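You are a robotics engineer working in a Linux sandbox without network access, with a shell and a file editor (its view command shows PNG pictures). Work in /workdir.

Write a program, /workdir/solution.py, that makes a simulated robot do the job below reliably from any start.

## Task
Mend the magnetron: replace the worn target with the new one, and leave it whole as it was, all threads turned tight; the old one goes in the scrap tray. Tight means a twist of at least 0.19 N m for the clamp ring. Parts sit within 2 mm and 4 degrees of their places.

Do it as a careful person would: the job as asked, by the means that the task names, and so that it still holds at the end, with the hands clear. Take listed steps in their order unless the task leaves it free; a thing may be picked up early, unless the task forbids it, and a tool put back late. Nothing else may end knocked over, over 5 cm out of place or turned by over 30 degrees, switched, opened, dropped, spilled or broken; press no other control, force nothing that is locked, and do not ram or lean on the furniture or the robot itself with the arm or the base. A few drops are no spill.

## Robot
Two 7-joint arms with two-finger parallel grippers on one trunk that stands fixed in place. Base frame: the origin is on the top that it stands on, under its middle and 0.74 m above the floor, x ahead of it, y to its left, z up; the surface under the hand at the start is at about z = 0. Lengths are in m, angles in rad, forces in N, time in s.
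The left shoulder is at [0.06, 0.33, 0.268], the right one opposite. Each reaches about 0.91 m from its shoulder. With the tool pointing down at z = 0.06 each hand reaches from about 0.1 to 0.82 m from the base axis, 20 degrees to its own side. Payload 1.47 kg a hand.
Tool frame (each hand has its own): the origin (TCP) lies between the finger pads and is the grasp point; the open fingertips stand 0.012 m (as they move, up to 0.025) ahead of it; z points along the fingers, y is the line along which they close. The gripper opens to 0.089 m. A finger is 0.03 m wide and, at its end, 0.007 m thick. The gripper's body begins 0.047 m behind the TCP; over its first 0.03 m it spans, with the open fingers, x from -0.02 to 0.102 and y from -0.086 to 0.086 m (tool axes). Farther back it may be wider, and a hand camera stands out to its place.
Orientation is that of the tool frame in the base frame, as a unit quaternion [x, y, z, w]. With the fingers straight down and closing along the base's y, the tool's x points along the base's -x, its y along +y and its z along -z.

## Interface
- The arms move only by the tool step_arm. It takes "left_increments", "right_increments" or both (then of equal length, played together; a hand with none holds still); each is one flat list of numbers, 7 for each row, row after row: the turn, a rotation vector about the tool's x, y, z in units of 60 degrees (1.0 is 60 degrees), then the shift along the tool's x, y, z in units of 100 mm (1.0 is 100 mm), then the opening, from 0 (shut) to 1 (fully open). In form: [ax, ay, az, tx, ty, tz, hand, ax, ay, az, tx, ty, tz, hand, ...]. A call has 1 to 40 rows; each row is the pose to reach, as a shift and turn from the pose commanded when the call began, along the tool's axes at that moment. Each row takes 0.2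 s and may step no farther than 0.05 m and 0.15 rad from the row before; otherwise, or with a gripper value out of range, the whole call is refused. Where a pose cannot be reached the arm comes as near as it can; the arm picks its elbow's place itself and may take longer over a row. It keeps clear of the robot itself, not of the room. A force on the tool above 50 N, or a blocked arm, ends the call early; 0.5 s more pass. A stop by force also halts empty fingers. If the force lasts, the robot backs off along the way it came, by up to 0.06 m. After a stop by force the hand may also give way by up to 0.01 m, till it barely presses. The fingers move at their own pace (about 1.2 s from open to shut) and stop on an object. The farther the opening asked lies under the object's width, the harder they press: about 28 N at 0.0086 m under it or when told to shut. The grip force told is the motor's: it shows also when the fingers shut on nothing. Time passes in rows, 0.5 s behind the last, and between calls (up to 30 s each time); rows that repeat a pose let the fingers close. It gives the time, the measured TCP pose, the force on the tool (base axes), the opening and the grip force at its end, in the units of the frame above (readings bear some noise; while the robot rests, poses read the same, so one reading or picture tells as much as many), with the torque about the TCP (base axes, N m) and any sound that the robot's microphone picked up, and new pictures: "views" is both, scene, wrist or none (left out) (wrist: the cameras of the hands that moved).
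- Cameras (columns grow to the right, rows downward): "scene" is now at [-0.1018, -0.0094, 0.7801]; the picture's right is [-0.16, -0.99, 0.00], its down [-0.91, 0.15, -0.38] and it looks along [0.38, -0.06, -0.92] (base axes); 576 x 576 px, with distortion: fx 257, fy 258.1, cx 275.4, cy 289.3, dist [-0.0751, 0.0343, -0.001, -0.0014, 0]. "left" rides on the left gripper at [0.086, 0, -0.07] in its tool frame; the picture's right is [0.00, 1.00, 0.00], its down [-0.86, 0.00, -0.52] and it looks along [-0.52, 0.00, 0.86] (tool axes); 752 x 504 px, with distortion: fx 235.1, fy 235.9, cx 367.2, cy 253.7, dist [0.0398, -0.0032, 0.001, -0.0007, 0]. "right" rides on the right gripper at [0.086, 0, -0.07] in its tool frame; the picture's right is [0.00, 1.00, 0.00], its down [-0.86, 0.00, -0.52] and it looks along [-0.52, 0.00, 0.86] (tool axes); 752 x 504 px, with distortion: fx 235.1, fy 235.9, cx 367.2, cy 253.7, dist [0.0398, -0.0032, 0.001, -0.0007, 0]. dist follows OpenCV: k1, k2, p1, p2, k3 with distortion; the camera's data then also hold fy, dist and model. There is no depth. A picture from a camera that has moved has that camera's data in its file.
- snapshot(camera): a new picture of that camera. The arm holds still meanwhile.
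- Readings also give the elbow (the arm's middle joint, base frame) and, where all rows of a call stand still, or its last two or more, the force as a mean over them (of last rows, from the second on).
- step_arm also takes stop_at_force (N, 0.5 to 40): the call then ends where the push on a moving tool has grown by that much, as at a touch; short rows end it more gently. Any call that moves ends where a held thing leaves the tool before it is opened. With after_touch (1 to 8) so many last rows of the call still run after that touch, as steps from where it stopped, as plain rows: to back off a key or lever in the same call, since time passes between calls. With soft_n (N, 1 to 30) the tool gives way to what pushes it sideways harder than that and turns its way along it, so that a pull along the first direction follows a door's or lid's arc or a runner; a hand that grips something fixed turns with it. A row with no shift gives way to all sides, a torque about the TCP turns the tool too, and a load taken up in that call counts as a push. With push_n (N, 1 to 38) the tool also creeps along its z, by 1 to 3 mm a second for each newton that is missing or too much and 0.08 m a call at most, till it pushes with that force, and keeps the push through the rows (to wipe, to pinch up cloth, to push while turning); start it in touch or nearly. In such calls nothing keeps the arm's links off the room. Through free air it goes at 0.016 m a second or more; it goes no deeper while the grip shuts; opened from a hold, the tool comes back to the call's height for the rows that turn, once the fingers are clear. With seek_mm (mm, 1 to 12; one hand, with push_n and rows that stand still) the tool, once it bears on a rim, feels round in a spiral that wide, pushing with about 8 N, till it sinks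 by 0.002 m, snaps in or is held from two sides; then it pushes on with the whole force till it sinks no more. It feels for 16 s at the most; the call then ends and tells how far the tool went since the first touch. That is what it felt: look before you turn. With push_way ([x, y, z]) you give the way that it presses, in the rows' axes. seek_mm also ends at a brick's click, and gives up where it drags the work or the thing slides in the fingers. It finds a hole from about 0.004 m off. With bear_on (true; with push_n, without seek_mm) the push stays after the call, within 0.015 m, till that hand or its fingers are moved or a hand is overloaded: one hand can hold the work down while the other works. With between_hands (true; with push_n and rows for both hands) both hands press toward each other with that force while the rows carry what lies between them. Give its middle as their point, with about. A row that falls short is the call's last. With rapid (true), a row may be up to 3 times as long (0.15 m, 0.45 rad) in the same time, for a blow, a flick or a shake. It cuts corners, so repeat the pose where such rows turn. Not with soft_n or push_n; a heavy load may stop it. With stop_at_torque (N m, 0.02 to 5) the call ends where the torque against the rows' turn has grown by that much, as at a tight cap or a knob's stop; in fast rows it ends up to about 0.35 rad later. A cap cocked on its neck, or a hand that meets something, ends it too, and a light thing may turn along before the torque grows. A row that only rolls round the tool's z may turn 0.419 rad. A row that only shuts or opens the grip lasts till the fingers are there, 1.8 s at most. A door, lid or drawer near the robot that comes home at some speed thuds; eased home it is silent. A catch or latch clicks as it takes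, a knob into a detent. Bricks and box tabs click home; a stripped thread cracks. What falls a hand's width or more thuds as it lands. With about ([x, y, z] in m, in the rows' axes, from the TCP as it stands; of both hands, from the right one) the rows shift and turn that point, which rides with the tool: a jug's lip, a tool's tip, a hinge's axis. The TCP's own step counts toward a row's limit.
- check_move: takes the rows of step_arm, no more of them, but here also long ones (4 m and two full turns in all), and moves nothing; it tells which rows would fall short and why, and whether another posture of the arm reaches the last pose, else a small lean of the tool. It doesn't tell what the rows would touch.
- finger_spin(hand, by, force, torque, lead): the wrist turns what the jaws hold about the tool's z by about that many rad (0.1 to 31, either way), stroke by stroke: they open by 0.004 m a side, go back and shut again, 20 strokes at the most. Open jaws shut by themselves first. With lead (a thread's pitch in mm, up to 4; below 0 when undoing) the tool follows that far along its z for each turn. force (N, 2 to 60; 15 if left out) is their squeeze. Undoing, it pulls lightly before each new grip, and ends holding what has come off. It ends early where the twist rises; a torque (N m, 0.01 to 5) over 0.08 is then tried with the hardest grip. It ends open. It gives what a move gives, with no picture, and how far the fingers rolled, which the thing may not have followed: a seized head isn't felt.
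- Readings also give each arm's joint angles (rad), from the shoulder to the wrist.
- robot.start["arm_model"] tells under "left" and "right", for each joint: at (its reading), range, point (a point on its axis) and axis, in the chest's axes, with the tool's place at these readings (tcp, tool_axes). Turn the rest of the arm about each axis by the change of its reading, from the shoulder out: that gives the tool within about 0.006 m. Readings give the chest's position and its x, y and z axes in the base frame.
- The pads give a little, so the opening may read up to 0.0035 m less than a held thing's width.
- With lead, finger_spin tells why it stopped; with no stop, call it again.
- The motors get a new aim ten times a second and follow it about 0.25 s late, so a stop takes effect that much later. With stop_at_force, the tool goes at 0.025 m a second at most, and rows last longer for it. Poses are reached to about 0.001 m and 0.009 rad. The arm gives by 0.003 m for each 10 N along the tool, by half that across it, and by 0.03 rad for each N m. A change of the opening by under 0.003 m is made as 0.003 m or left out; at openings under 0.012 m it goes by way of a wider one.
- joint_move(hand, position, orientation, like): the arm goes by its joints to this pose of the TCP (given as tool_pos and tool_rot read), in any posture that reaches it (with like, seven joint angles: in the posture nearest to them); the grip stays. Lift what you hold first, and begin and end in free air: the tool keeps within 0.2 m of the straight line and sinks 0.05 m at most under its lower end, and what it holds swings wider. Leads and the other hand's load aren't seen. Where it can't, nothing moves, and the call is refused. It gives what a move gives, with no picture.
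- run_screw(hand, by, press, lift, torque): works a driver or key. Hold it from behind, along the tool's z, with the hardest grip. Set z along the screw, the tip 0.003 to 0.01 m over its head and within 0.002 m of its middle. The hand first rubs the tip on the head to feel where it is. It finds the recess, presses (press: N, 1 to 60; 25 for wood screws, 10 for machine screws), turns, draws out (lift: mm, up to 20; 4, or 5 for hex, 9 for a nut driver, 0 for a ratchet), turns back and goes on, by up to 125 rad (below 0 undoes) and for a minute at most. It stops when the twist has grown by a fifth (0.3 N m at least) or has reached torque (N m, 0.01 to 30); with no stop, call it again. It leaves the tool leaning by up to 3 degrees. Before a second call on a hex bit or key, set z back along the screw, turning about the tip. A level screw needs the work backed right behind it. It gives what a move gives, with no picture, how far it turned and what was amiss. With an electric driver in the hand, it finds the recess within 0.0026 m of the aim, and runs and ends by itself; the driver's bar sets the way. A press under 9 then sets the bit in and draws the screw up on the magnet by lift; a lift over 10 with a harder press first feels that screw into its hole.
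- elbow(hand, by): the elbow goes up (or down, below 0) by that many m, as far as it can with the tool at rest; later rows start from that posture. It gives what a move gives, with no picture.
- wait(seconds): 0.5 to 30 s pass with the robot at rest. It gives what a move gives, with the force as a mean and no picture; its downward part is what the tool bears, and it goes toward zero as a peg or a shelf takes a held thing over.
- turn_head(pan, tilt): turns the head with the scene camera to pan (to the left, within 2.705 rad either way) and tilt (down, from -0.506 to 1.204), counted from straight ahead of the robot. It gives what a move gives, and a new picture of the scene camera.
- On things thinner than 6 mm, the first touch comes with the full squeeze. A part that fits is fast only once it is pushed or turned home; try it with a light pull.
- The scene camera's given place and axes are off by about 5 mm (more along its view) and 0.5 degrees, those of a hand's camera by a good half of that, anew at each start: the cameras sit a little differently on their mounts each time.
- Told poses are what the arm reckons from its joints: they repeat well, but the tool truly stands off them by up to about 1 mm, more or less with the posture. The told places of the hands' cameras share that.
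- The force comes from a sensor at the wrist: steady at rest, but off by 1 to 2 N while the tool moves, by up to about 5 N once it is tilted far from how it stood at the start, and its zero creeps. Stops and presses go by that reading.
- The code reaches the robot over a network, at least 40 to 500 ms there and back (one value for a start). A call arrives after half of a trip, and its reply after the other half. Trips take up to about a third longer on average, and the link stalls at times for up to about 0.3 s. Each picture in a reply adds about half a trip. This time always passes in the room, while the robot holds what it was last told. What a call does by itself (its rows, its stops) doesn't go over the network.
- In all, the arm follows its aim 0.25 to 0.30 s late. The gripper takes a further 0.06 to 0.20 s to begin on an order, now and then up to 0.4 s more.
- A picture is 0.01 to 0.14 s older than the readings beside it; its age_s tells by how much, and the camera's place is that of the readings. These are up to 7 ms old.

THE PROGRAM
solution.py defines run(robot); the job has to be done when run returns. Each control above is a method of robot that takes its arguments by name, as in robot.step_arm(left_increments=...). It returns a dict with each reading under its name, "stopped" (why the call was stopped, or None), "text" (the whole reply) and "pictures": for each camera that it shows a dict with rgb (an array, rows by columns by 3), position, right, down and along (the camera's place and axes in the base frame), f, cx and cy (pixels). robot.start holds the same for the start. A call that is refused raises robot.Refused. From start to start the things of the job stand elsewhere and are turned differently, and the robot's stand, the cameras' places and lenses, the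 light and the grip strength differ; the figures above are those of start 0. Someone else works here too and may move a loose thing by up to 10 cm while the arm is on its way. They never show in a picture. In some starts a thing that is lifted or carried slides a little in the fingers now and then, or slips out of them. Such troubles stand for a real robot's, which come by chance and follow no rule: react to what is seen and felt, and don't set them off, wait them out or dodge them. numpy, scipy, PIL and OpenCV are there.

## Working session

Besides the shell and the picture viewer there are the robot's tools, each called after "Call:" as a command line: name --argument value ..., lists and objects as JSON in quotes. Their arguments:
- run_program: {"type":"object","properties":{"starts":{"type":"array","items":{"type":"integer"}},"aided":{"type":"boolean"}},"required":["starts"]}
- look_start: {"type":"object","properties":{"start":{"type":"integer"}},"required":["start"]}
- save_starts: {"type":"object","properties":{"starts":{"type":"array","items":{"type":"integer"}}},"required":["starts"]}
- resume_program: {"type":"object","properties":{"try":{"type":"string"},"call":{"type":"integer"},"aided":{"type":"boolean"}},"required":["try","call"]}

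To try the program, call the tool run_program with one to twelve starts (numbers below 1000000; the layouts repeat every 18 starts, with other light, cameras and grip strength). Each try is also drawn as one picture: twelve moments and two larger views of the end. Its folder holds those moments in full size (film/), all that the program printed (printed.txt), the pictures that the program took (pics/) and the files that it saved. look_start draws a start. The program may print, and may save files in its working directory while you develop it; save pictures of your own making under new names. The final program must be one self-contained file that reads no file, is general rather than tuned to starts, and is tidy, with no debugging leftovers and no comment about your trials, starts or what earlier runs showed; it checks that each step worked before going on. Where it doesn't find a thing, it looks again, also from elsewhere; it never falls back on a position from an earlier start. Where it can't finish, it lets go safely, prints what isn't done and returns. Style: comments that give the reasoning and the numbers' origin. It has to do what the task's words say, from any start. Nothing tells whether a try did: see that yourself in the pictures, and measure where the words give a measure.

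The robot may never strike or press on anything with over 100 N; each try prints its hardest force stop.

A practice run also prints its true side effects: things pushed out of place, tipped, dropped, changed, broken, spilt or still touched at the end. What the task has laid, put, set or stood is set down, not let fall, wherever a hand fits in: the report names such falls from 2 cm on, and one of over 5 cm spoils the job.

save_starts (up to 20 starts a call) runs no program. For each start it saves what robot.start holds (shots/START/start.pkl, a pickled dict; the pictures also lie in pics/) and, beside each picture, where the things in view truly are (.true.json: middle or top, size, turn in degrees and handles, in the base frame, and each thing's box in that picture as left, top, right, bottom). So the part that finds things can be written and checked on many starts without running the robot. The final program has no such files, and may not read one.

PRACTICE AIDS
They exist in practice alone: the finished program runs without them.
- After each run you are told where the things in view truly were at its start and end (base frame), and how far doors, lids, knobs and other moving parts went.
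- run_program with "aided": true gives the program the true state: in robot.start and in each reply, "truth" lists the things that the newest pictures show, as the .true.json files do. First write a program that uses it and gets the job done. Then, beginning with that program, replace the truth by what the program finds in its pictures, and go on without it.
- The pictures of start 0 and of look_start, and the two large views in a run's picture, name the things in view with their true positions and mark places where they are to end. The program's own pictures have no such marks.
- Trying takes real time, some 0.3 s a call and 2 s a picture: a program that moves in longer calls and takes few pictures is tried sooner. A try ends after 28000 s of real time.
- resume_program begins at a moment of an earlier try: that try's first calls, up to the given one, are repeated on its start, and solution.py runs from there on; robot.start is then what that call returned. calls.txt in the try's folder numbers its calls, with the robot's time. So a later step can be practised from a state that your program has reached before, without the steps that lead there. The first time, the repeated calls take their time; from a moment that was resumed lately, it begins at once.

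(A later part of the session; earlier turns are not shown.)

View /tmp/a.png

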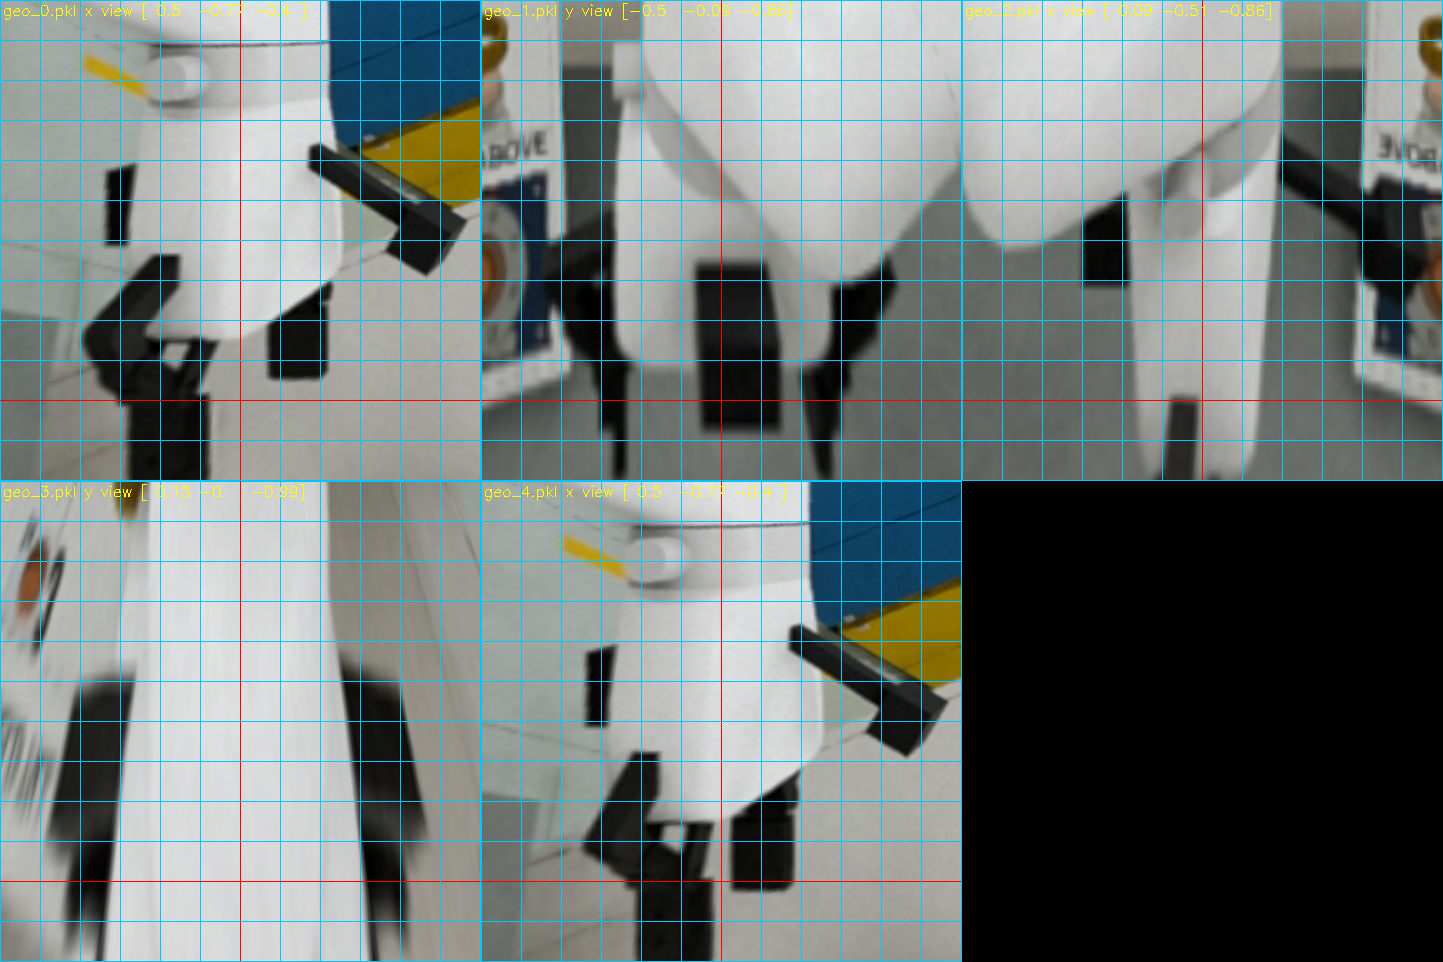

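```bash
cd /workdir && ls -la . dev dev/v2 && wc -l dev/*.py dev/v2/*.py && cat dev/p0_head.py dev/p1_view.py
```

```text
.:
total 88
drwxr-xr-x  7 agent agent  4096 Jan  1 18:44 .
drwxr-xr-x 22 root  root   4096 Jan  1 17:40 ..
drwxr-xr-x  3 agent agent  4096 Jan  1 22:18 dev
drwxr-xr-x  2 agent agent  4096 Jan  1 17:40 pics
drwxr-xr-x 44 agent agent  4096 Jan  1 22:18 runs
drwxr-xr-x 20 agent agent  4096 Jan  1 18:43 shots
-rw-r--r--  1 agent agent 61046 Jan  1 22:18 solution.py
drwxr-xr-x  3 agent agent  4096 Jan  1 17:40 start0

dev:
total 164
drwxr-xr-x 3 agent agent  4096 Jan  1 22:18 .
drwxr-xr-x 7 agent agent  4096 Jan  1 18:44 ..
-rw-r--r-- 1 agent agent  4397 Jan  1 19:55 base.py
-rw-r--r-- 1 agent agent   404 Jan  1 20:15 build.py
-rw-r--r-- 1 agent agent   960 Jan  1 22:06 crops.py
-rw-r--r-- 1 agent agent  2189 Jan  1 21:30 dbg.py
-rw-r--r-- 1 agent agent   801 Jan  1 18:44 e1.py
-rw-r--r-- 1 agent agent  1585 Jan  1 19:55 e10.py
-rw-r--r-- 1 agent agent  2194 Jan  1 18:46 e2.py
-rw-r--r-- 1 agent agent   732 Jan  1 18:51 e3.py
-rw-r--r-- 1 agent agent   917 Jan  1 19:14 e4.py
-rw-r--r-- 1 agent agent  1963 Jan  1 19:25 e5.py
-rw-r--r-- 1 agent agent  2382 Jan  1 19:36 e6.py
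-rw-r--r-- 1 agent agent   741 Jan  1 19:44 e7.py
-rw-r--r-- 1 agent agent  1806 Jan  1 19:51 e8.py
-rw-r--r-- 1 agent agent  1648 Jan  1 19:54 e9.py
-rw-r--r-- 1 agent agent   368 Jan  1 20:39 ed.py
-rw-r--r-- 1 agent agent  3676 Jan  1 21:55 exp_drop.py
-rw-r--r-- 1 agent agent  1511 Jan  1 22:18 exp_geo.py
-rw-r--r-- 1 agent agent  1442 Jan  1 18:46 kin0.py
-rw-r--r-- 1 agent agent  1311 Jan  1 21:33 lint.py
-rw-r--r-- 1 agent agent   735 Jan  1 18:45 mont.py
-rw-r--r-- 1 agent agent   287 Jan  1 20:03 off.py
-rw-r--r-- 1 agent agent  2899 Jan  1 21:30 p0_head.py
-rw-r--r-- 1 agent agent  3937 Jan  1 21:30 p1_view.py
-rw-r--r-- 1 agent agent  7146 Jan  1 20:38 p2_find.py
-rw-r--r-- 1 agent agent 15949 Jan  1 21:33 p3_arm.py
-rw-r--r-- 1 agent agent 27415 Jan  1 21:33 p4_job.py
-rwxr-xr-x 1 agent agent   203 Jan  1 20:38 sum.sh
drwxr-xr-x 2 agent agent  4096 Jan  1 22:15 v2

dev/v2:
total 48
drwxr-xr-x 2 agent agent 4096 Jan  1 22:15 .
drwxr-xr-x 3 agent agent 4096 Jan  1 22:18 ..
-rw-r--r-- 1 agent agent 3360 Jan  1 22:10 p0_head.py
-rw-r--r-- 1 agent agent 4625 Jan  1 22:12 p1_view.py
-rw-r--r-- 1 agent agent 9277 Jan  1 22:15 p2_find.py
-rw-r--r-- 1 agent agent 2103 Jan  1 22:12 t1.py
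-rw-r--r-- 1 agent agent 2365 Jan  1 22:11 t2.py
-rw-r--r-- 1 agent agent  910 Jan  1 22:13 t3.py
-rw-r--r-- 1 agent agent  722 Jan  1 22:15 t4.py
    81 dev/base.py
     8 dev/build.py
    16 dev/crops.py
    33 dev/dbg.py
    16 dev/e1.py
    29 dev/e10.py
    39 dev/e2.py
    14 dev/e3.py
    19 dev/e4.py
    34 dev/e5.py
    45 dev/e6.py
    14 dev/e7.py
    34 dev/e8.py
    28 dev/e9.py
     5 dev/ed.py
    72 dev/exp_drop.py
    26 dev/exp_geo.py
    29 dev/kin0.py
    16 dev/lint.py
    16 dev/mont.py
     5 dev/off.py
    88 dev/p0_head.py
    73 dev/p1_view.py
   147 dev/p2_find.py
   306 dev/p3_arm.py
   572 dev/p4_job.py
    99 dev/v2/p0_head.py
    87 dev/v2/p1_view.py
   175 dev/v2/p2_find.py
    34 dev/v2/t1.py
    41 dev/v2/t2.py
    15 dev/v2/t3.py
    11 dev/v2/t4.py
  2227 total
"""Replaces the worn sputter target of a magnetron.

The leaflet on the bench gives the build: a target lies in the cathode's pocket, a clamp ring is
screwed over it, and a ground shield is pushed on till it clicks. So the shield is pulled off, the
ring unscrewed, the targets swapped, and all is put back in reverse.

The arm farther from the magnetron does the fine work, as it has room to turn its wrist there. The
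other arm stays turned away and comes out only to carry a target to or from a place that the first
can't reach. Lengths are in m, angles in rad, forces in N, all in the base frame.
"""
from collections import namedtuple
from dataclasses import dataclass

import cv2
import numpy as np
from scipy.optimize import least_squares
from scipy.spatial.transform import Rotation

UP = np.array([0.0, 0.0, 1.0])
COPPER, BRASS = (0, 39), (31, 62)   # hues in degrees
Frame = namedtuple("Frame", "place axes")


class Trouble(Exception):
    """A step didn't work."""


class Lost(Trouble):
    """The part is not in the fingers, or not where it was thought to be."""

    def __init__(self, part, how):
        super().__init__("the %s %s" % (part.name, how))
        self.part = part


@dataclass(eq=False)
class Part:
    """One of the four round parts. Its place is the middle of its upper face."""
    name: str
    radius: float
    hole: float       # radius of the opening in its upper face; 0 for a disc
    height: float
    tips: float       # how far above its underside the fingertips end when they grip it
    seat: float       # height of its upper face on the magnetron
    hues: tuple       # of its upper face, in degrees
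    place: np.ndarray = None
    mounted: bool = True


def make_parts():
    """Sizes and colours as measured on the parts.

    The pocket is 2 mm deep, so the fingertips stay 3 mm above a target's underside.
    """
    return (Part("shield", 0.029, 0.019, 0.050, 0.020, 0.135, COPPER),
            Part("ring", 0.0245, 0.0178, 0.018, 0.003, 0.130, BRASS),
            Part("worn target", 0.019, 0.0, 0.010, 0.003, 0.128, COPPER),
            Part("new target", 0.019, 0.0, 0.010, 0.003, 0.128, COPPER, mounted=False))


def turn(vector):
    return cv2.Rodrigues(np.asarray(vector, float))[0]


def heading(angle):
    return np.array([np.cos(angle), np.sin(angle), 0.0])


def apart(a, b):
    """Distance as seen from above."""
    return np.linalg.norm(np.asarray(a)[..., :2] - np.asarray(b)[..., :2], axis=-1)


def level(point, z):
    return np.array([point[0], point[1], z])


def circle(count):
    return np.array([heading(a) for a in np.linspace(0, 2 * np.pi, count, endpoint=False)])


def square(half, step):
    """A level grid of offsets, as rows by columns by 3."""
    ticks = np.arange(-round(half / step), round(half / step) + 1) * step
    x, y = np.meshgrid(ticks, ticks, indexing="ij")
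    return np.stack([x, y, 0 * x], -1)


# ---------------------------------------------------------------- seeing

def told_camera(picture):
    return Frame(np.array(picture["position"], float),
                 np.array([picture["right"], picture["down"], picture["along"]], float).T)


class View:
    """One picture with its camera: maps between pixels and the base frame."""

    def __init__(self, picture, camera=None):
        self.place, self.axes = camera or told_camera(picture)
        self.lens = np.array([[picture["f"], 0, picture["cx"]],
                              [0, picture.get("fy", picture["f"]), picture["cy"]], [0, 0, 1.0]])
        self.dist = np.array(picture.get("dist", np.zeros(5)), float)
        # Bench, wall and floor are all grey, so the median colour is the camera's cast.
        rgb = cv2.GaussianBlur(np.asarray(picture["rgb"], np.float32) / 255, (0, 0), 0.7)
        lit = rgb[(rgb.min(2) > 0.2) & (rgb.max(2) < 0.95) & (rgb.min(2) > 0.7 * rgb.max(2))]
        if len(lit):
            rgb = rgb / np.median(lit / lit[:, 1:2], axis=0).astype(np.float32)
        self.lab = cv2.cvtColor(np.clip(rgb, 0, 1), cv2.COLOR_RGB2Lab)
        self.hue, self.colour, value = cv2.split(cv2.cvtColor(rgb, cv2.COLOR_RGB2HSV))
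        # Brightness is counted against the bench, the commonest grey in front of the robot.
        bench = square(0.2, 0.01) * [0.6, 2.0, 0] + [0.24, 0.0, 0.0]
        seen = self.sample(np.dstack([value, self.colour]), bench).reshape(-1, 2)
        greys = seen[(seen[:, 1] < 0.15) & (seen[:, 0] > 0.15), 0]
        self.light = value / (np.percentile(greys, 40) if len(greys) > 30 else np.median(value))

    def pixels(self, points):
        """Pixels of base-frame points; what lies behind the lens falls far off the picture."""
        local = (np.asarray(points) - self.place) @ self.axes
        depth = np.maximum(local[..., 2], 1e-3)
        x, y = np.clip(local[..., 0] / depth, -2, 2), np.clip(local[..., 1] / depth, -2, 2)
        k1, k2, p1, p2, k3 = self.dist
        r2 = x * x + y * y
        gain = 1 + r2 * (k1 + r2 * (k2 + r2 * k3))
        u = x * gain + 2 * p1 * x * y + p2 * (r2 + 2 * x * x)
        v = y * gain + p1 * (r2 + 2 * y * y) + 2 * p2 * x * y
        uv = np.stack([u * self.lens[0, 0] + self.lens[0, 2], v * self.lens[1, 1] + self.lens[1, 2]], -1)
        return np.where(local[..., 2:] > 1e-3, uv, -1e4)

    def sights(self, pixels):
        """Directions of pixels in the camera's axes."""
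        flat = cv2.undistortPoints(np.array(pixels, float).reshape(-1, 1, 2), self.lens, self.dist)
        return np.c_[flat.reshape(-1, 2), np.ones(len(flat))]

    def at_height(self, pixels, z):
        """Where the pixels' rays meet the level z."""
        rays = self.sights(pixels) @ self.axes.T
        return self.place + rays * ((z - self.place[2]) / np.minimum(rays[:, 2], -1e-3))[:, None]

    def sample(self, image, points):
        """Values of an image of this view at base-frame points; NaN outside of it."""
        uv = self.pixels(points)
        flat = uv.reshape(-1, 2).astype(np.float32)
        grid = np.resize(flat, (-(-len(flat) // 1024), 1024, 2))
        values = cv2.remap(image, grid, None, cv2.INTER_LINEAR, borderValue=(np.nan,) * 4)
        return values.reshape((-1,) + image.shape[2:])[:len(flat)].reshape(uv.shape[:-1] + image.shape[2:])

    def looks_like(self, part):
        """Mask of the pixels in the colour of the part's face. It pales where it mirrors a lamp."""
        return np.float32((self.hue >= part.hues[0]) & (self.hue <= part.hues[1])
                          & (self.colour > np.interp(self.light, [0.7, 1.5], [0.22, 0.05])))

    def bench(self):
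        """Mask of bare bench, shaded or lit."""
        return np.float32((self.colour < 0.2) & (self.light > 0.45) & (self.light < 1.35))

    def grain(self, point):
        """The width of a pixel at that point."""
        return np.linalg.norm(point - self.place) / self.lens[0, 0]
```

```bash
cd /workdir && cat dev/p2_find.py dev/p3_arm.py
```

```text
def best_box(view, image, middle, reach, z, angles, kernel):
    """Slides and turns a kernel (cells of 4 mm) over the picture, flattened onto the level z."""
    best = (-np.inf, None, None)
    for angle in angles:
        cells = level(middle, z) + square(reach, 0.004) @ turn(angle * UP).T
        flat = np.nan_to_num(view.sample(image, cells))
        score = cv2.filter2D(flat, -1, kernel, borderType=cv2.BORDER_CONSTANT)
        at = np.unravel_index(np.argmax(score), score.shape)
        if score[at] > best[0]:
            best = (float(score[at]), level(cells[at], 0.0), angle)
    return best


def see_tray(view, near, reach):
    """Score, middle and heading of the red 100 x 130 mm tray. What hides it counts as neither."""
    red = ((view.hue > 335) | (view.hue < 9)) & (view.colour > 0.45)
    return best_box(view, np.float32(red) - view.bench(), near, reach + 0.08, 0.016,
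                    np.radians(np.arange(-90, 90, 10)), np.full((25, 33), 1 / (25 * 33), np.float32))


def see_leaflet(view):
    """Score, middle and heading of the leaflet's foot: 420 mm of white with bench before it.

    Bench beside its ends tells it from the foot of the wall.
    """
    kernel = np.zeros((13, 125), np.float32)
    kernel[7:10, 10:-10] = 1 / (3 * 105)
    kernel[:5, 10:-10] = -1 / (5 * 105)
    kernel[5:9, :7] = kernel[5:9, -7:] = -0.5 / (4 * 14)
    white = np.float32((view.light > 1.35) & (view.colour < 0.3))
    score, foot, angle = best_box(view, white - view.bench(), [0.3, 0.0], 0.64, 0.0,
                                  np.radians(np.arange(-44, 45, 2)), kernel)
    return score / 2.5, foot, angle


def face_axes(axis):
    across = np.cross([0.0, 1.0, 0.0], axis)
    across /= np.linalg.norm(across)
    return np.array([across, np.cross(axis, across), axis])


def rims(view, part, place, axis, count, whole=False):
    """The part's edges in this view, as (radius, depth under the upper face, directions).

    A disc's side has the colour of its face. Where that side shows under 5 pixels wide, its lower
    edge stands in for the upper one; the whole outline has that lower edge all along.
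    """
    ways = circle(count) @ face_axes(axis)
    if part.hole:
        return [(part.radius, 0.0, ways), (part.hole, 0.0, ways)]
    sight = (view.place - place) / np.linalg.norm(view.place - place)
    side = part.height * (ways @ sight) / view.grain(place)
    upper = (side <= 0) | (side > 5)
    found = [(part.radius, 0.0, ways[upper]), (part.radius, part.height, ways[side > 0 if whole else ~upper])]
    return [rim for rim in found if len(rim[2])]


def match_face(view, part, near, reach, heights):
    """Slides the part's upper face over the picture; gives the best score and its place.

    The score is the edge along the whole outline, times the share of the face in the part's colour.
    """
    mask, inner = view.looks_like(part), part.hole or 0.4 * part.radius
    face = np.concatenate([circle(32) * (inner + f * (part.radius - inner)) for f in (0.35, 0.7)])
    best = (0.0, near)
    for z in heights:
        middle = view.place + (near - view.place) * (z - view.place[2]) / (near[2] - view.place[2])
        grain = view.grain(middle)
        places = middle + square(reach, max(0.9 * grain, reach / 14)).reshape(-1, 1, 3)
        gap = max(1.3 * grain, reach / 14)
        steps = np.hstack([view.sample(view.lab, places - depth * UP + ways * (radius + gap))
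                           - view.sample(view.lab, places - depth * UP + ways * (radius - gap))
                           for radius, depth, ways in rims(view, part, middle, UP, 32, whole=True)])
        # The root makes a faint but whole outline count for more than a sharp piece of one.
        edges = np.sqrt(np.minimum(np.linalg.norm(np.nan_to_num(steps), axis=-1), 30) / 30)
        score = edges.mean(1) * np.nan_to_num(view.sample(mask, places + face)).mean(1)
        if score.max() > best[0]:
            best = (float(score.max()), places[np.argmax(score), 0])
    return best


def candidates(view, part, z):
    """(score, place) for each patch of the part's colour over the bench, taken to lie at height z."""
    mask = np.uint8((view.looks_like(part) > 0) & (view.colour > 0.14))
    count, _, stats, middles = cv2.connectedComponentsWithStats(mask)
    found = []
    for k in range(1, count):
        place = view.at_height([middles[k]], z)[0]
        share = stats[k, cv2.CC_STAT_AREA] * view.grain(place) ** 2 / (np.pi * part.radius ** 2)
        if 0.12 < share < 8 and -0.15 < place[0] < 0.65 and abs(place[1]) < 0.85:
            found.append(match_face(view, part, place, part.radius, [z]))
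    return found


def trace(view, middle, radius, ways, window):
    """Sights of the strongest edges within so many pixels of a circle."""
    offsets = np.arange(-window, window + 0.01, 0.25) * view.grain(middle)
    profile = view.sample(view.lab, middle + ways[:, None] * (radius + offsets)[:, None])
    edge = np.linalg.norm(np.nan_to_num(profile[:, 4:] - profile[:, :-4]), axis=-1)
    points = []
    for way, strength in zip(ways, edge):
        k = np.argmax(strength)
        if 0 < k < len(strength) - 1 and strength[k] > 1.5:
            before, peak, after = strength[k - 1:k + 2]
            shift = 0.5 * (before - after) / min(before - 2 * peak + after, -1e-6)
            points.append(middle + way * (radius + offsets[k + 2] + shift * (offsets[1] - offsets[0])))
    return view.sights(view.pixels(points)) if points else np.zeros((0, 3))


def tilted(x):
    """The face's normal from the two slopes in a fit's unknowns."""
    return np.r_[x[3:5], 1.0] / np.sqrt(1 + x[3] ** 2 + x[4] ** 2)


def misses(view, edges, x):
    """How far traced edges lie from the part's circles, in units of their 0.4 pixel scatter."""
    axis, rows = tilted(x), []
    for radius, depth, sights in edges:
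        middle, rays = x[:3] - depth * axis, sights @ view.axes.T
        hits = view.place + rays * ((middle - view.place) @ axis / (rays @ axis))[:, None]
        rows.append((np.linalg.norm(hits - middle, axis=1) - radius) / (0.4 * view.grain(middle)))
    return np.concatenate(rows)


Fit = namedtuple("Fit", "place axis share")


def fit_face(view, part, start, height=None):
    """Fits the part to its outline. Its radius gives the distance, unless its height is known.

    The share tells how much of the outline lies on the fit.
    """
    def residuals(x):
        # Weak pulls towards the level first guess steady what the outline leaves open.
        known = [] if height is None else [(x[2] - height) / 1e-5]
        return np.r_[misses(view, edges, x), x[3:] / 0.1, (x[:3] - start) / 0.02, known]

    x = np.r_[start, 0.0, 0.0]
    for window in (4.0, 3.0, 2.5):
        circles = rims(view, part, x[:3], tilted(x), 72)
        edges = [(radius, depth, trace(view, x[:3] - depth * tilted(x), radius, ways, window))
                 for radius, depth, ways in circles]
        x = least_squares(residuals, x, loss="cauchy", x_scale=0.01).x
    share = np.sum(np.abs(misses(view, edges, x)) < 2) / sum(len(ways) for _, _, ways in circles)
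    return Fit(x[:3], tilted(x), share)


# ---------------------------------------------------------------- moving
# A pose is [x, y, z, yaw, lean]: the TCP, the side on which the hand camera stands, and how far
# the fingers are swung away from that side. Poses are blended number by number.

OPEN = 0.0887     # the widest opening
TRAVEL = 0.19     # TCP height at which a held shield clears the cathode by 20 mm
HOVER = 0.06      # the hand looks at a spot from this far above its pose there
SLIDE = 0.008     # a part may slide down in the fingers by this much
CAMERA = np.array([0.086, 0.0, -0.07])            # its place in the tool frame
READY = [0.0, -0.5, 0.0, 1.9, 0.0, 1.74, 0.0]     # hand high before its shoulder, wrist mid-range
FOLDING = [-1.1, -0.3, 0.0, 1.9, 0.0, 1.54, 0.0]
FOLDED = [-2.18, 0.2, 0.0, 1.5, 0.0, 1.44, 0.0]   # turned out and back, clear of the other arm


def tool_axes(yaw, lean):
    return np.array([heading(yaw), heading(yaw - np.pi / 2), -UP]).T @ turn([0.0, -lean, 0.0])


def raised(pose, by):
    return pose + [0, 0, by, 0, 0]


def blend(poses, step):
    """Rows from the first pose through the others, within the limit of 0.15 rad a row."""
    rows = []
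    for a, b in zip(poses, poses[1:]):
        count = max(np.linalg.norm((b - a)[:3]) / step, np.linalg.norm((b - a)[3:]) / 0.13, 1)
        rows += list(np.linspace(a, b, int(np.ceil(count)) + 1)[1:])
    return rows


def fingertips(opening):
    """How far the fingertips stand ahead of the TCP, as felt on the bench: they swing as they shut."""
    return np.interp(opening, [0, 0.02, 0.038, 0.049, 0.058, 0.07, OPEN],
                     [0.0252, 0.0258, 0.025, 0.0235, 0.0221, 0.0195, 0.013])


def hold_on(part, lean):
    """The place of a well gripped part in the tool frame.

    Leaning fingers dip a corner, 15 mm from their middle; it stays 1.5 mm above the underside.
    """
    tips = max(part.tips, 0.0015 + 0.015 * abs(np.sin(lean)))
    return fingertips(2 * part.radius) * UP + tool_axes(0, lean).T @ UP * (part.height - tips)


def pose_for(place, yaw, lean, hold):
    """The pose that brings a point of the tool frame to that place."""
    return np.r_[place - tool_axes(yaw, lean) @ hold, yaw, lean]


class Arm:
    """One arm. Rows count from the commanded pose, which is not told, so it is kept as the aim."""

    def __init__(self, robot, side):
        self.robot, self.side = robot, side
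        self.model = robot.start["arm_model"][side]
        self.chest = Frame(np.array(robot.start["chest position"]), np.array(robot.start["chest axes"]).T)
        self.base = level(self.chest.place + self.chest.axes @ self.model["point"][0], 0.0)
        self.held = None    # the part in the fingers
        self.hold = None    # its place in the tool frame
        self.pose = np.zeros(5)
        self.read(robot.start)
        self.take_aim()
        self.jaws = min(self.opening, OPEN)
        self.camera_axes = self.tool.axes.T @ told_camera(robot.start["pictures"][side]).axes
        self.bias = None    # how far off the camera sees things, in the tool frame

    def read(self, reply):
        self.tool = Frame(np.array(reply[self.side + "_tool_pos"]),
                          Rotation.from_quat(reply[self.side + "_tool_rot"]).as_matrix())
        self.force = np.array(reply[self.side + "_force"])
        self.twist = reply[self.side + "_torque"][2]
        self.opening = reply[self.side + "_opening"]
        self.text, self.pictures = reply["text"], reply.get("pictures")

    def take_aim(self):
        """Takes the measured pose for the commanded one."""
        axes, self.aim = self.tool.axes, self.tool
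        yaw = np.unwrap([self.pose[3], np.arctan2(axes[0, 1], -axes[1, 1])])[1]
        self.pose = np.r_[self.tool.place, yaw, -np.arcsin(axes[2, 0])]

    def increments(self, poses):
        rows = [np.r_[Rotation.from_matrix(self.aim.axes.T @ tool_axes(*pose[3:])).as_rotvec() / np.radians(60),
                      self.aim.axes.T @ (pose[:3] - self.aim.place) / 0.1, self.jaws / OPEN] for pose in poses]
        return {self.side + "_increments": np.concatenate(rows).tolist()}

    def reaches(self, poses):
        text = self.robot.check_move(**self.increments(poses))["text"]
        log("      check", np.round(poses[-1], 3), text[:200].replace("\n", " "))  #DBG
        return "every row is in reach" in text

    def command(self, pose):
        self.pose, self.aim = pose, Frame(pose[:3], tool_axes(*pose[3:]))

    def move(self, *poses, step=0.04, still=0, **options):
        """Goes through the poses and stays for some rows; tells whether it was stopped."""
        rows = blend([self.pose, *poses], step) + [poses[-1]] * still
        while rows:
            # A call takes 40 rows, and a rotation vector tells less than half a turn.
            count = sum(abs(row[3] - self.pose[3]) < 3.0 for row in rows[:40])
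            before, some, rows = self.pose, rows[:count], rows[count:]
            reply = self.robot.step_arm(**self.increments(some), **options)
            self.read(reply)
            stopped = reply["stopped"] or ("short" if "out of reach" in self.text else "")
            self.command(some[-1])
            show(self, reply, options)  #DBG
            if "row's line" in stopped:
                line = np.array(blend([before, *some], 0.0002))
                self.command(line[np.argmin(np.linalg.norm(line[:, :3] - self.tool.place, axis=1))])
            elif stopped or "push_n" in options:
                self.take_aim()
            # The pads give by up to 3.5 mm, so a narrower opening means that the part has gone.
            if self.held and ("held thing" in stopped or self.opening < 2 * self.held.radius - 0.005):
                part, self.held = self.held, None
                raise Lost(part, "slipped out of the fingers")
            if "held thing" in stopped:
                # Fingertips that have pressed on something count as having held it.
                return self.move(poses[-1], step=step, **options)
            if stopped:
                return True
        return False

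    def travel(self, *poses, **options):
        """A move through free air, which also shows how well the aim is known.

        The tool stops about 0.4 mm off at random, so small misses are believed only in part.
        """
        stopped = self.move(*poses, **options)
        miss = self.tool.place - poses[-1][:3]
        if stopped or np.linalg.norm(miss) > 0.01:
            self.take_aim()
            raise Trouble("the %s arm didn't get to its place" % self.side)
        tilt = Rotation.from_matrix(self.tool.axes @ self.aim.axes.T).as_rotvec()
        self.aim = Frame(self.aim.place + miss * (0.3 if np.linalg.norm(miss) < 0.0015 else 0.8),
                         turn(0.3 * tilt) @ self.aim.axes)
        return np.linalg.norm(miss)

    def settle(self, pose):
        """Travels to the pose, and again while it misses that by over a millimetre."""
        for _ in range(3):
            if self.travel(pose) < 0.001:
                break

    def touch(self, depth, push=2.0):
        """Sinks by that depth at the most, till it bears with that push; tells whether it does.

        A stop by force leaves the tool barely touching. The arm gives 1 mm for about 2.3 N, so
        steps of 0.7 mm build the push up gently.
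        """
        free, lowest = self.force[2], raised(self.pose, -depth)
        while self.pose[2] > lowest[2]:
            self.move(lowest, step=0.001, stop_at_force=3)
            for _ in range(6):
                if self.force[2] - free > push:
                    return True
                self.move(raised(self.pose, -0.0007), still=1)
        return False

    def spread(self, opening):
        self.jaws, self.held = min(opening, OPEN), None
        self.move(self.pose, still=1)

    def grip(self, part):
        self.jaws = 0.0
        self.move(self.pose, still=2)
        if not -0.004 < self.opening - 2 * part.radius < 0.002:
            raise Lost(part, "is not between the fingers")
        self.held = part

    def look(self):
        """A picture from the hand, placed by the tool's reading, as that is what the arm steers by."""
        self.move(self.pose, views="wrist")
        place = self.tool.place + self.tool.axes @ (CAMERA if self.bias is None else CAMERA - self.bias)
        _last.update(picture=self.pictures[self.side], tool=self.tool, camera_axes=self.camera_axes, side=self.side)  #DBG
        return View(self.pictures[self.side], Frame(place, self.tool.axes @ self.camera_axes))

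    def swing(self, joints):
        """Goes by the joints to a posture; the arm model gives the tool's pose there."""
        turned, shift = np.eye(3), np.zeros(3)
        for angle, at, point, axis in zip(joints, *(self.model[key] for key in ("at", "point", "axis"))):
            pivot, step = turned @ point + shift, turn(turned @ axis * (angle - at))
            turned, shift = step @ turned, step @ (shift - pivot) + pivot
        place = self.chest.place + self.chest.axes @ (turned @ self.model["tcp"] + shift)
        axes = self.chest.axes @ turned @ np.transpose(self.model["tool_axes"])
        reply = self.robot.joint_move(hand=self.side, position=place.tolist(), like=joints,
                                      orientation=Rotation.from_matrix(axes).as_quat().tolist())
        self.read(reply)
        self.pose = np.zeros(5)
        self.take_aim()
        self.aim = Frame(place, axes)
        show(self, reply, {"swing": reply[self.side + "_joint angles"]})  #DBG
        if np.linalg.norm(self.tool.place - place) > 0.02:
            raise Trouble("the %s arm didn't get to its posture" % self.side)

    def grips(self, part, place, lean):
        """Poses with the part at that place, those with the wrist near mid-range first.

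        The wrist, 0.22 m up the tool, rolls by 3 rad either way. It gets 0.74 m from the base, and
        as near as 0.178 m at the bench, where the folded elbow is the limit.
        """
        outward = np.arctan2(*(place - self.base)[1::-1])
        yaws = [yaw for yaw in np.radians(np.arange(-270, 271, 15)) if abs(yaw - outward) < 2.8]
        poses = [pose_for(place, yaw, lean, hold_on(part, lean))
                 for yaw in sorted(yaws, key=lambda yaw: abs(yaw - 0.6 * outward))]
        nearest = np.interp(place[2], [0.02, 0.12], [0.178, 0.14])
        return [pose for pose in poses
                if nearest < apart(pose[:3] - 0.22 * tool_axes(*pose[3:])[:, 2], self.base) < 0.74]


# ---------------------------------------------------------------- the bench

def hand_points(opening, held):
    """The underside of fingers, body, camera and wrist in the tool frame, and of what is held."""
    finger = [(0.0, fingertips(opening)), (0.007, fingertips(opening)), (0.015, 0.0), (0.03, -0.02)]
    points = [(x, side * (opening / 2 + out), z)
              for x in (-0.015, 0.0, 0.015) for side in (-1, 1) for out, z in finger]
    points += [(x, y, -0.047) for x in np.linspace(-0.04, 0.102, 7) for y in np.linspace(-0.086, 0.086, 8)]
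    points += [*(0.05 * circle(8) - 0.12 * UP), *(0.05 * circle(8) - 0.2 * UP)]
    if held:
        points += list(circle(8) * held.radius + UP * (fingertips(opening) + held.tips + SLIDE))
    return np.array(points)


class Room:
    """What stands on the bench, as a height over each point."""

    def __init__(self, parts):
        self.parts = parts
        self.cathode = None   # its axis, at the height that the main arm's readings give the bench
        self.rest = None      # middle of the new target's rest
        self.leaflet = None   # frame at the middle of its foot
        self.tray = None      # frame at the middle of its floor
        self.blocked = []     # spots where the hand met something unforeseen

    def seat(self, part):
        return self.cathode + part.seat * UP

    def in_tray(self, place, margin=0.0):
        """Whether a place lies that far inside of the tray's 94 x 124 mm floor."""
        local = np.abs((place - self.tray.place) @ self.tray.axes)
        return (local[..., 0] < 0.047 - margin) & (local[..., 1] < 0.062 - margin)

    def backdrop(self, points, margin):
        """Height of the leaflet, which rises 265 mm over 150 mm, and of the wall with its pipes."""
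        local = (points - self.leaflet.place) @ self.leaflet.axes
        wedge = np.clip(1.75 * (local[..., 0] + margin), 0, 0.275) * (np.abs(local[..., 1]) < 0.21 + margin)
        return np.where(points[..., 0] + margin > 0.53, 1.0, wedge)

    def top(self, points, margin, without=None):
        """Height of whatever stands within the margin of each point, with some room above it."""
        # The magnetron's column, flange, water fittings and foot; the rest's plate; loose parts.
        posts = [(self.cathode, radius, height) for radius, height in
                 ((0.022, 0.128), (0.027, 0.095), (0.056, 0.062), (0.075, 0.04), (0.097, 0.014))]
        posts += [(self.rest, 0.055, 0.01)]
        posts += [(spot, 0.03, 0.058) for spot in self.blocked]
        posts += [(part.place, part.radius, part.place[2] + 0.008)
                  for part in self.parts if part is not without]
        rim = self.in_tray(points, -margin - 0.003) & ~self.in_tray(points, margin)
        heights = [height * (apart(points, middle) < radius + margin) for middle, radius, height in posts]
        return np.max(heights + [0.028 * rim, self.backdrop(points, margin)], axis=0)

    def lowest(self, poses, opening, held=None, without=None, margin=0.012):
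        """For each pose, the least TCP height at which the hand keeps that margin from everything."""
        hand = hand_points(opening, held)
        points = np.array([pose[:3] + hand @ tool_axes(*pose[3:]).T for pose in poses])
        top = self.top(points, margin, without or held)
        return np.array(poses)[:, 2] + np.where(top > 0, top - points[..., 2], -1.0).max(1)

    def way(self, start, goal, bow, opening, held):
        """Waypoints on the lowest arch over what stands between, so that nothing can fall far.

        Its middle bows out to x = bow, which takes it round the mast and the arms' bases.
        """
        middle = np.maximum((start + goal) / 2, [bow, *[-np.inf] * 4])
        half = blend([start, middle], 0.01)
        poses = np.array([start, *half, *blend([middle, goal], 0.01)])
        need = np.maximum(poses[:, 2], self.lowest(poses, opening, held))
        corners = [0]
        while corners[-1] < len(poses) - 1:
            slopes = (need[corners[-1] + 1:] - need[corners[-1]]) / np.arange(1, len(poses) - corners[-1])
            corners.append(corners[-1] + 1 + np.flatnonzero(slopes > slopes.max() - 1e-6)[-1])
        poses[:, 2] = np.interp(np.arange(len(poses)), corners, need[corners])
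        # The arm rounds corners, so a rise at the start gets a row to end in.
        rise = [poses[0]] * 2 if poses[0, 2] > start[2] else []
        return rise + list(poses[sorted({*corners[1:], len(half)})]) + [goal] * int(poses[-1, 2] > goal[2])

    def free_spots(self, part, arms, near):
        """Places on the bare bench for a part, roomy ones near the given place first.

        They lie where each of the arms works upright at ease: 0.23 to 0.62 m from its base.
        """
        spots = (square(0.5, 0.02) + [0.3, 0.0, part.height]).reshape(-1, 3)
        spots = spots[(spots[:, 0] > 0.19) & (spots[:, 0] < 0.41)]
        for arm in arms:
            spots = spots[(apart(spots, arm.base) > 0.23) & (apart(spots, arm.base) < 0.62)]
        margins = part.radius + np.array([0.015, 0.03, 0.045, 0.06, 0.075])
        space = np.sum([self.top(spots, margin, part) == 0 for margin in margins], axis=0)
        order = np.argsort(apart(spots, near) - 0.08 * space)
        chosen = []
        for spot in spots[order][space[order] > 0]:
            if len(chosen) < 5 and all(apart(spot, other) > 0.05 for other in chosen):
                chosen.append(spot)
        return chosen
```

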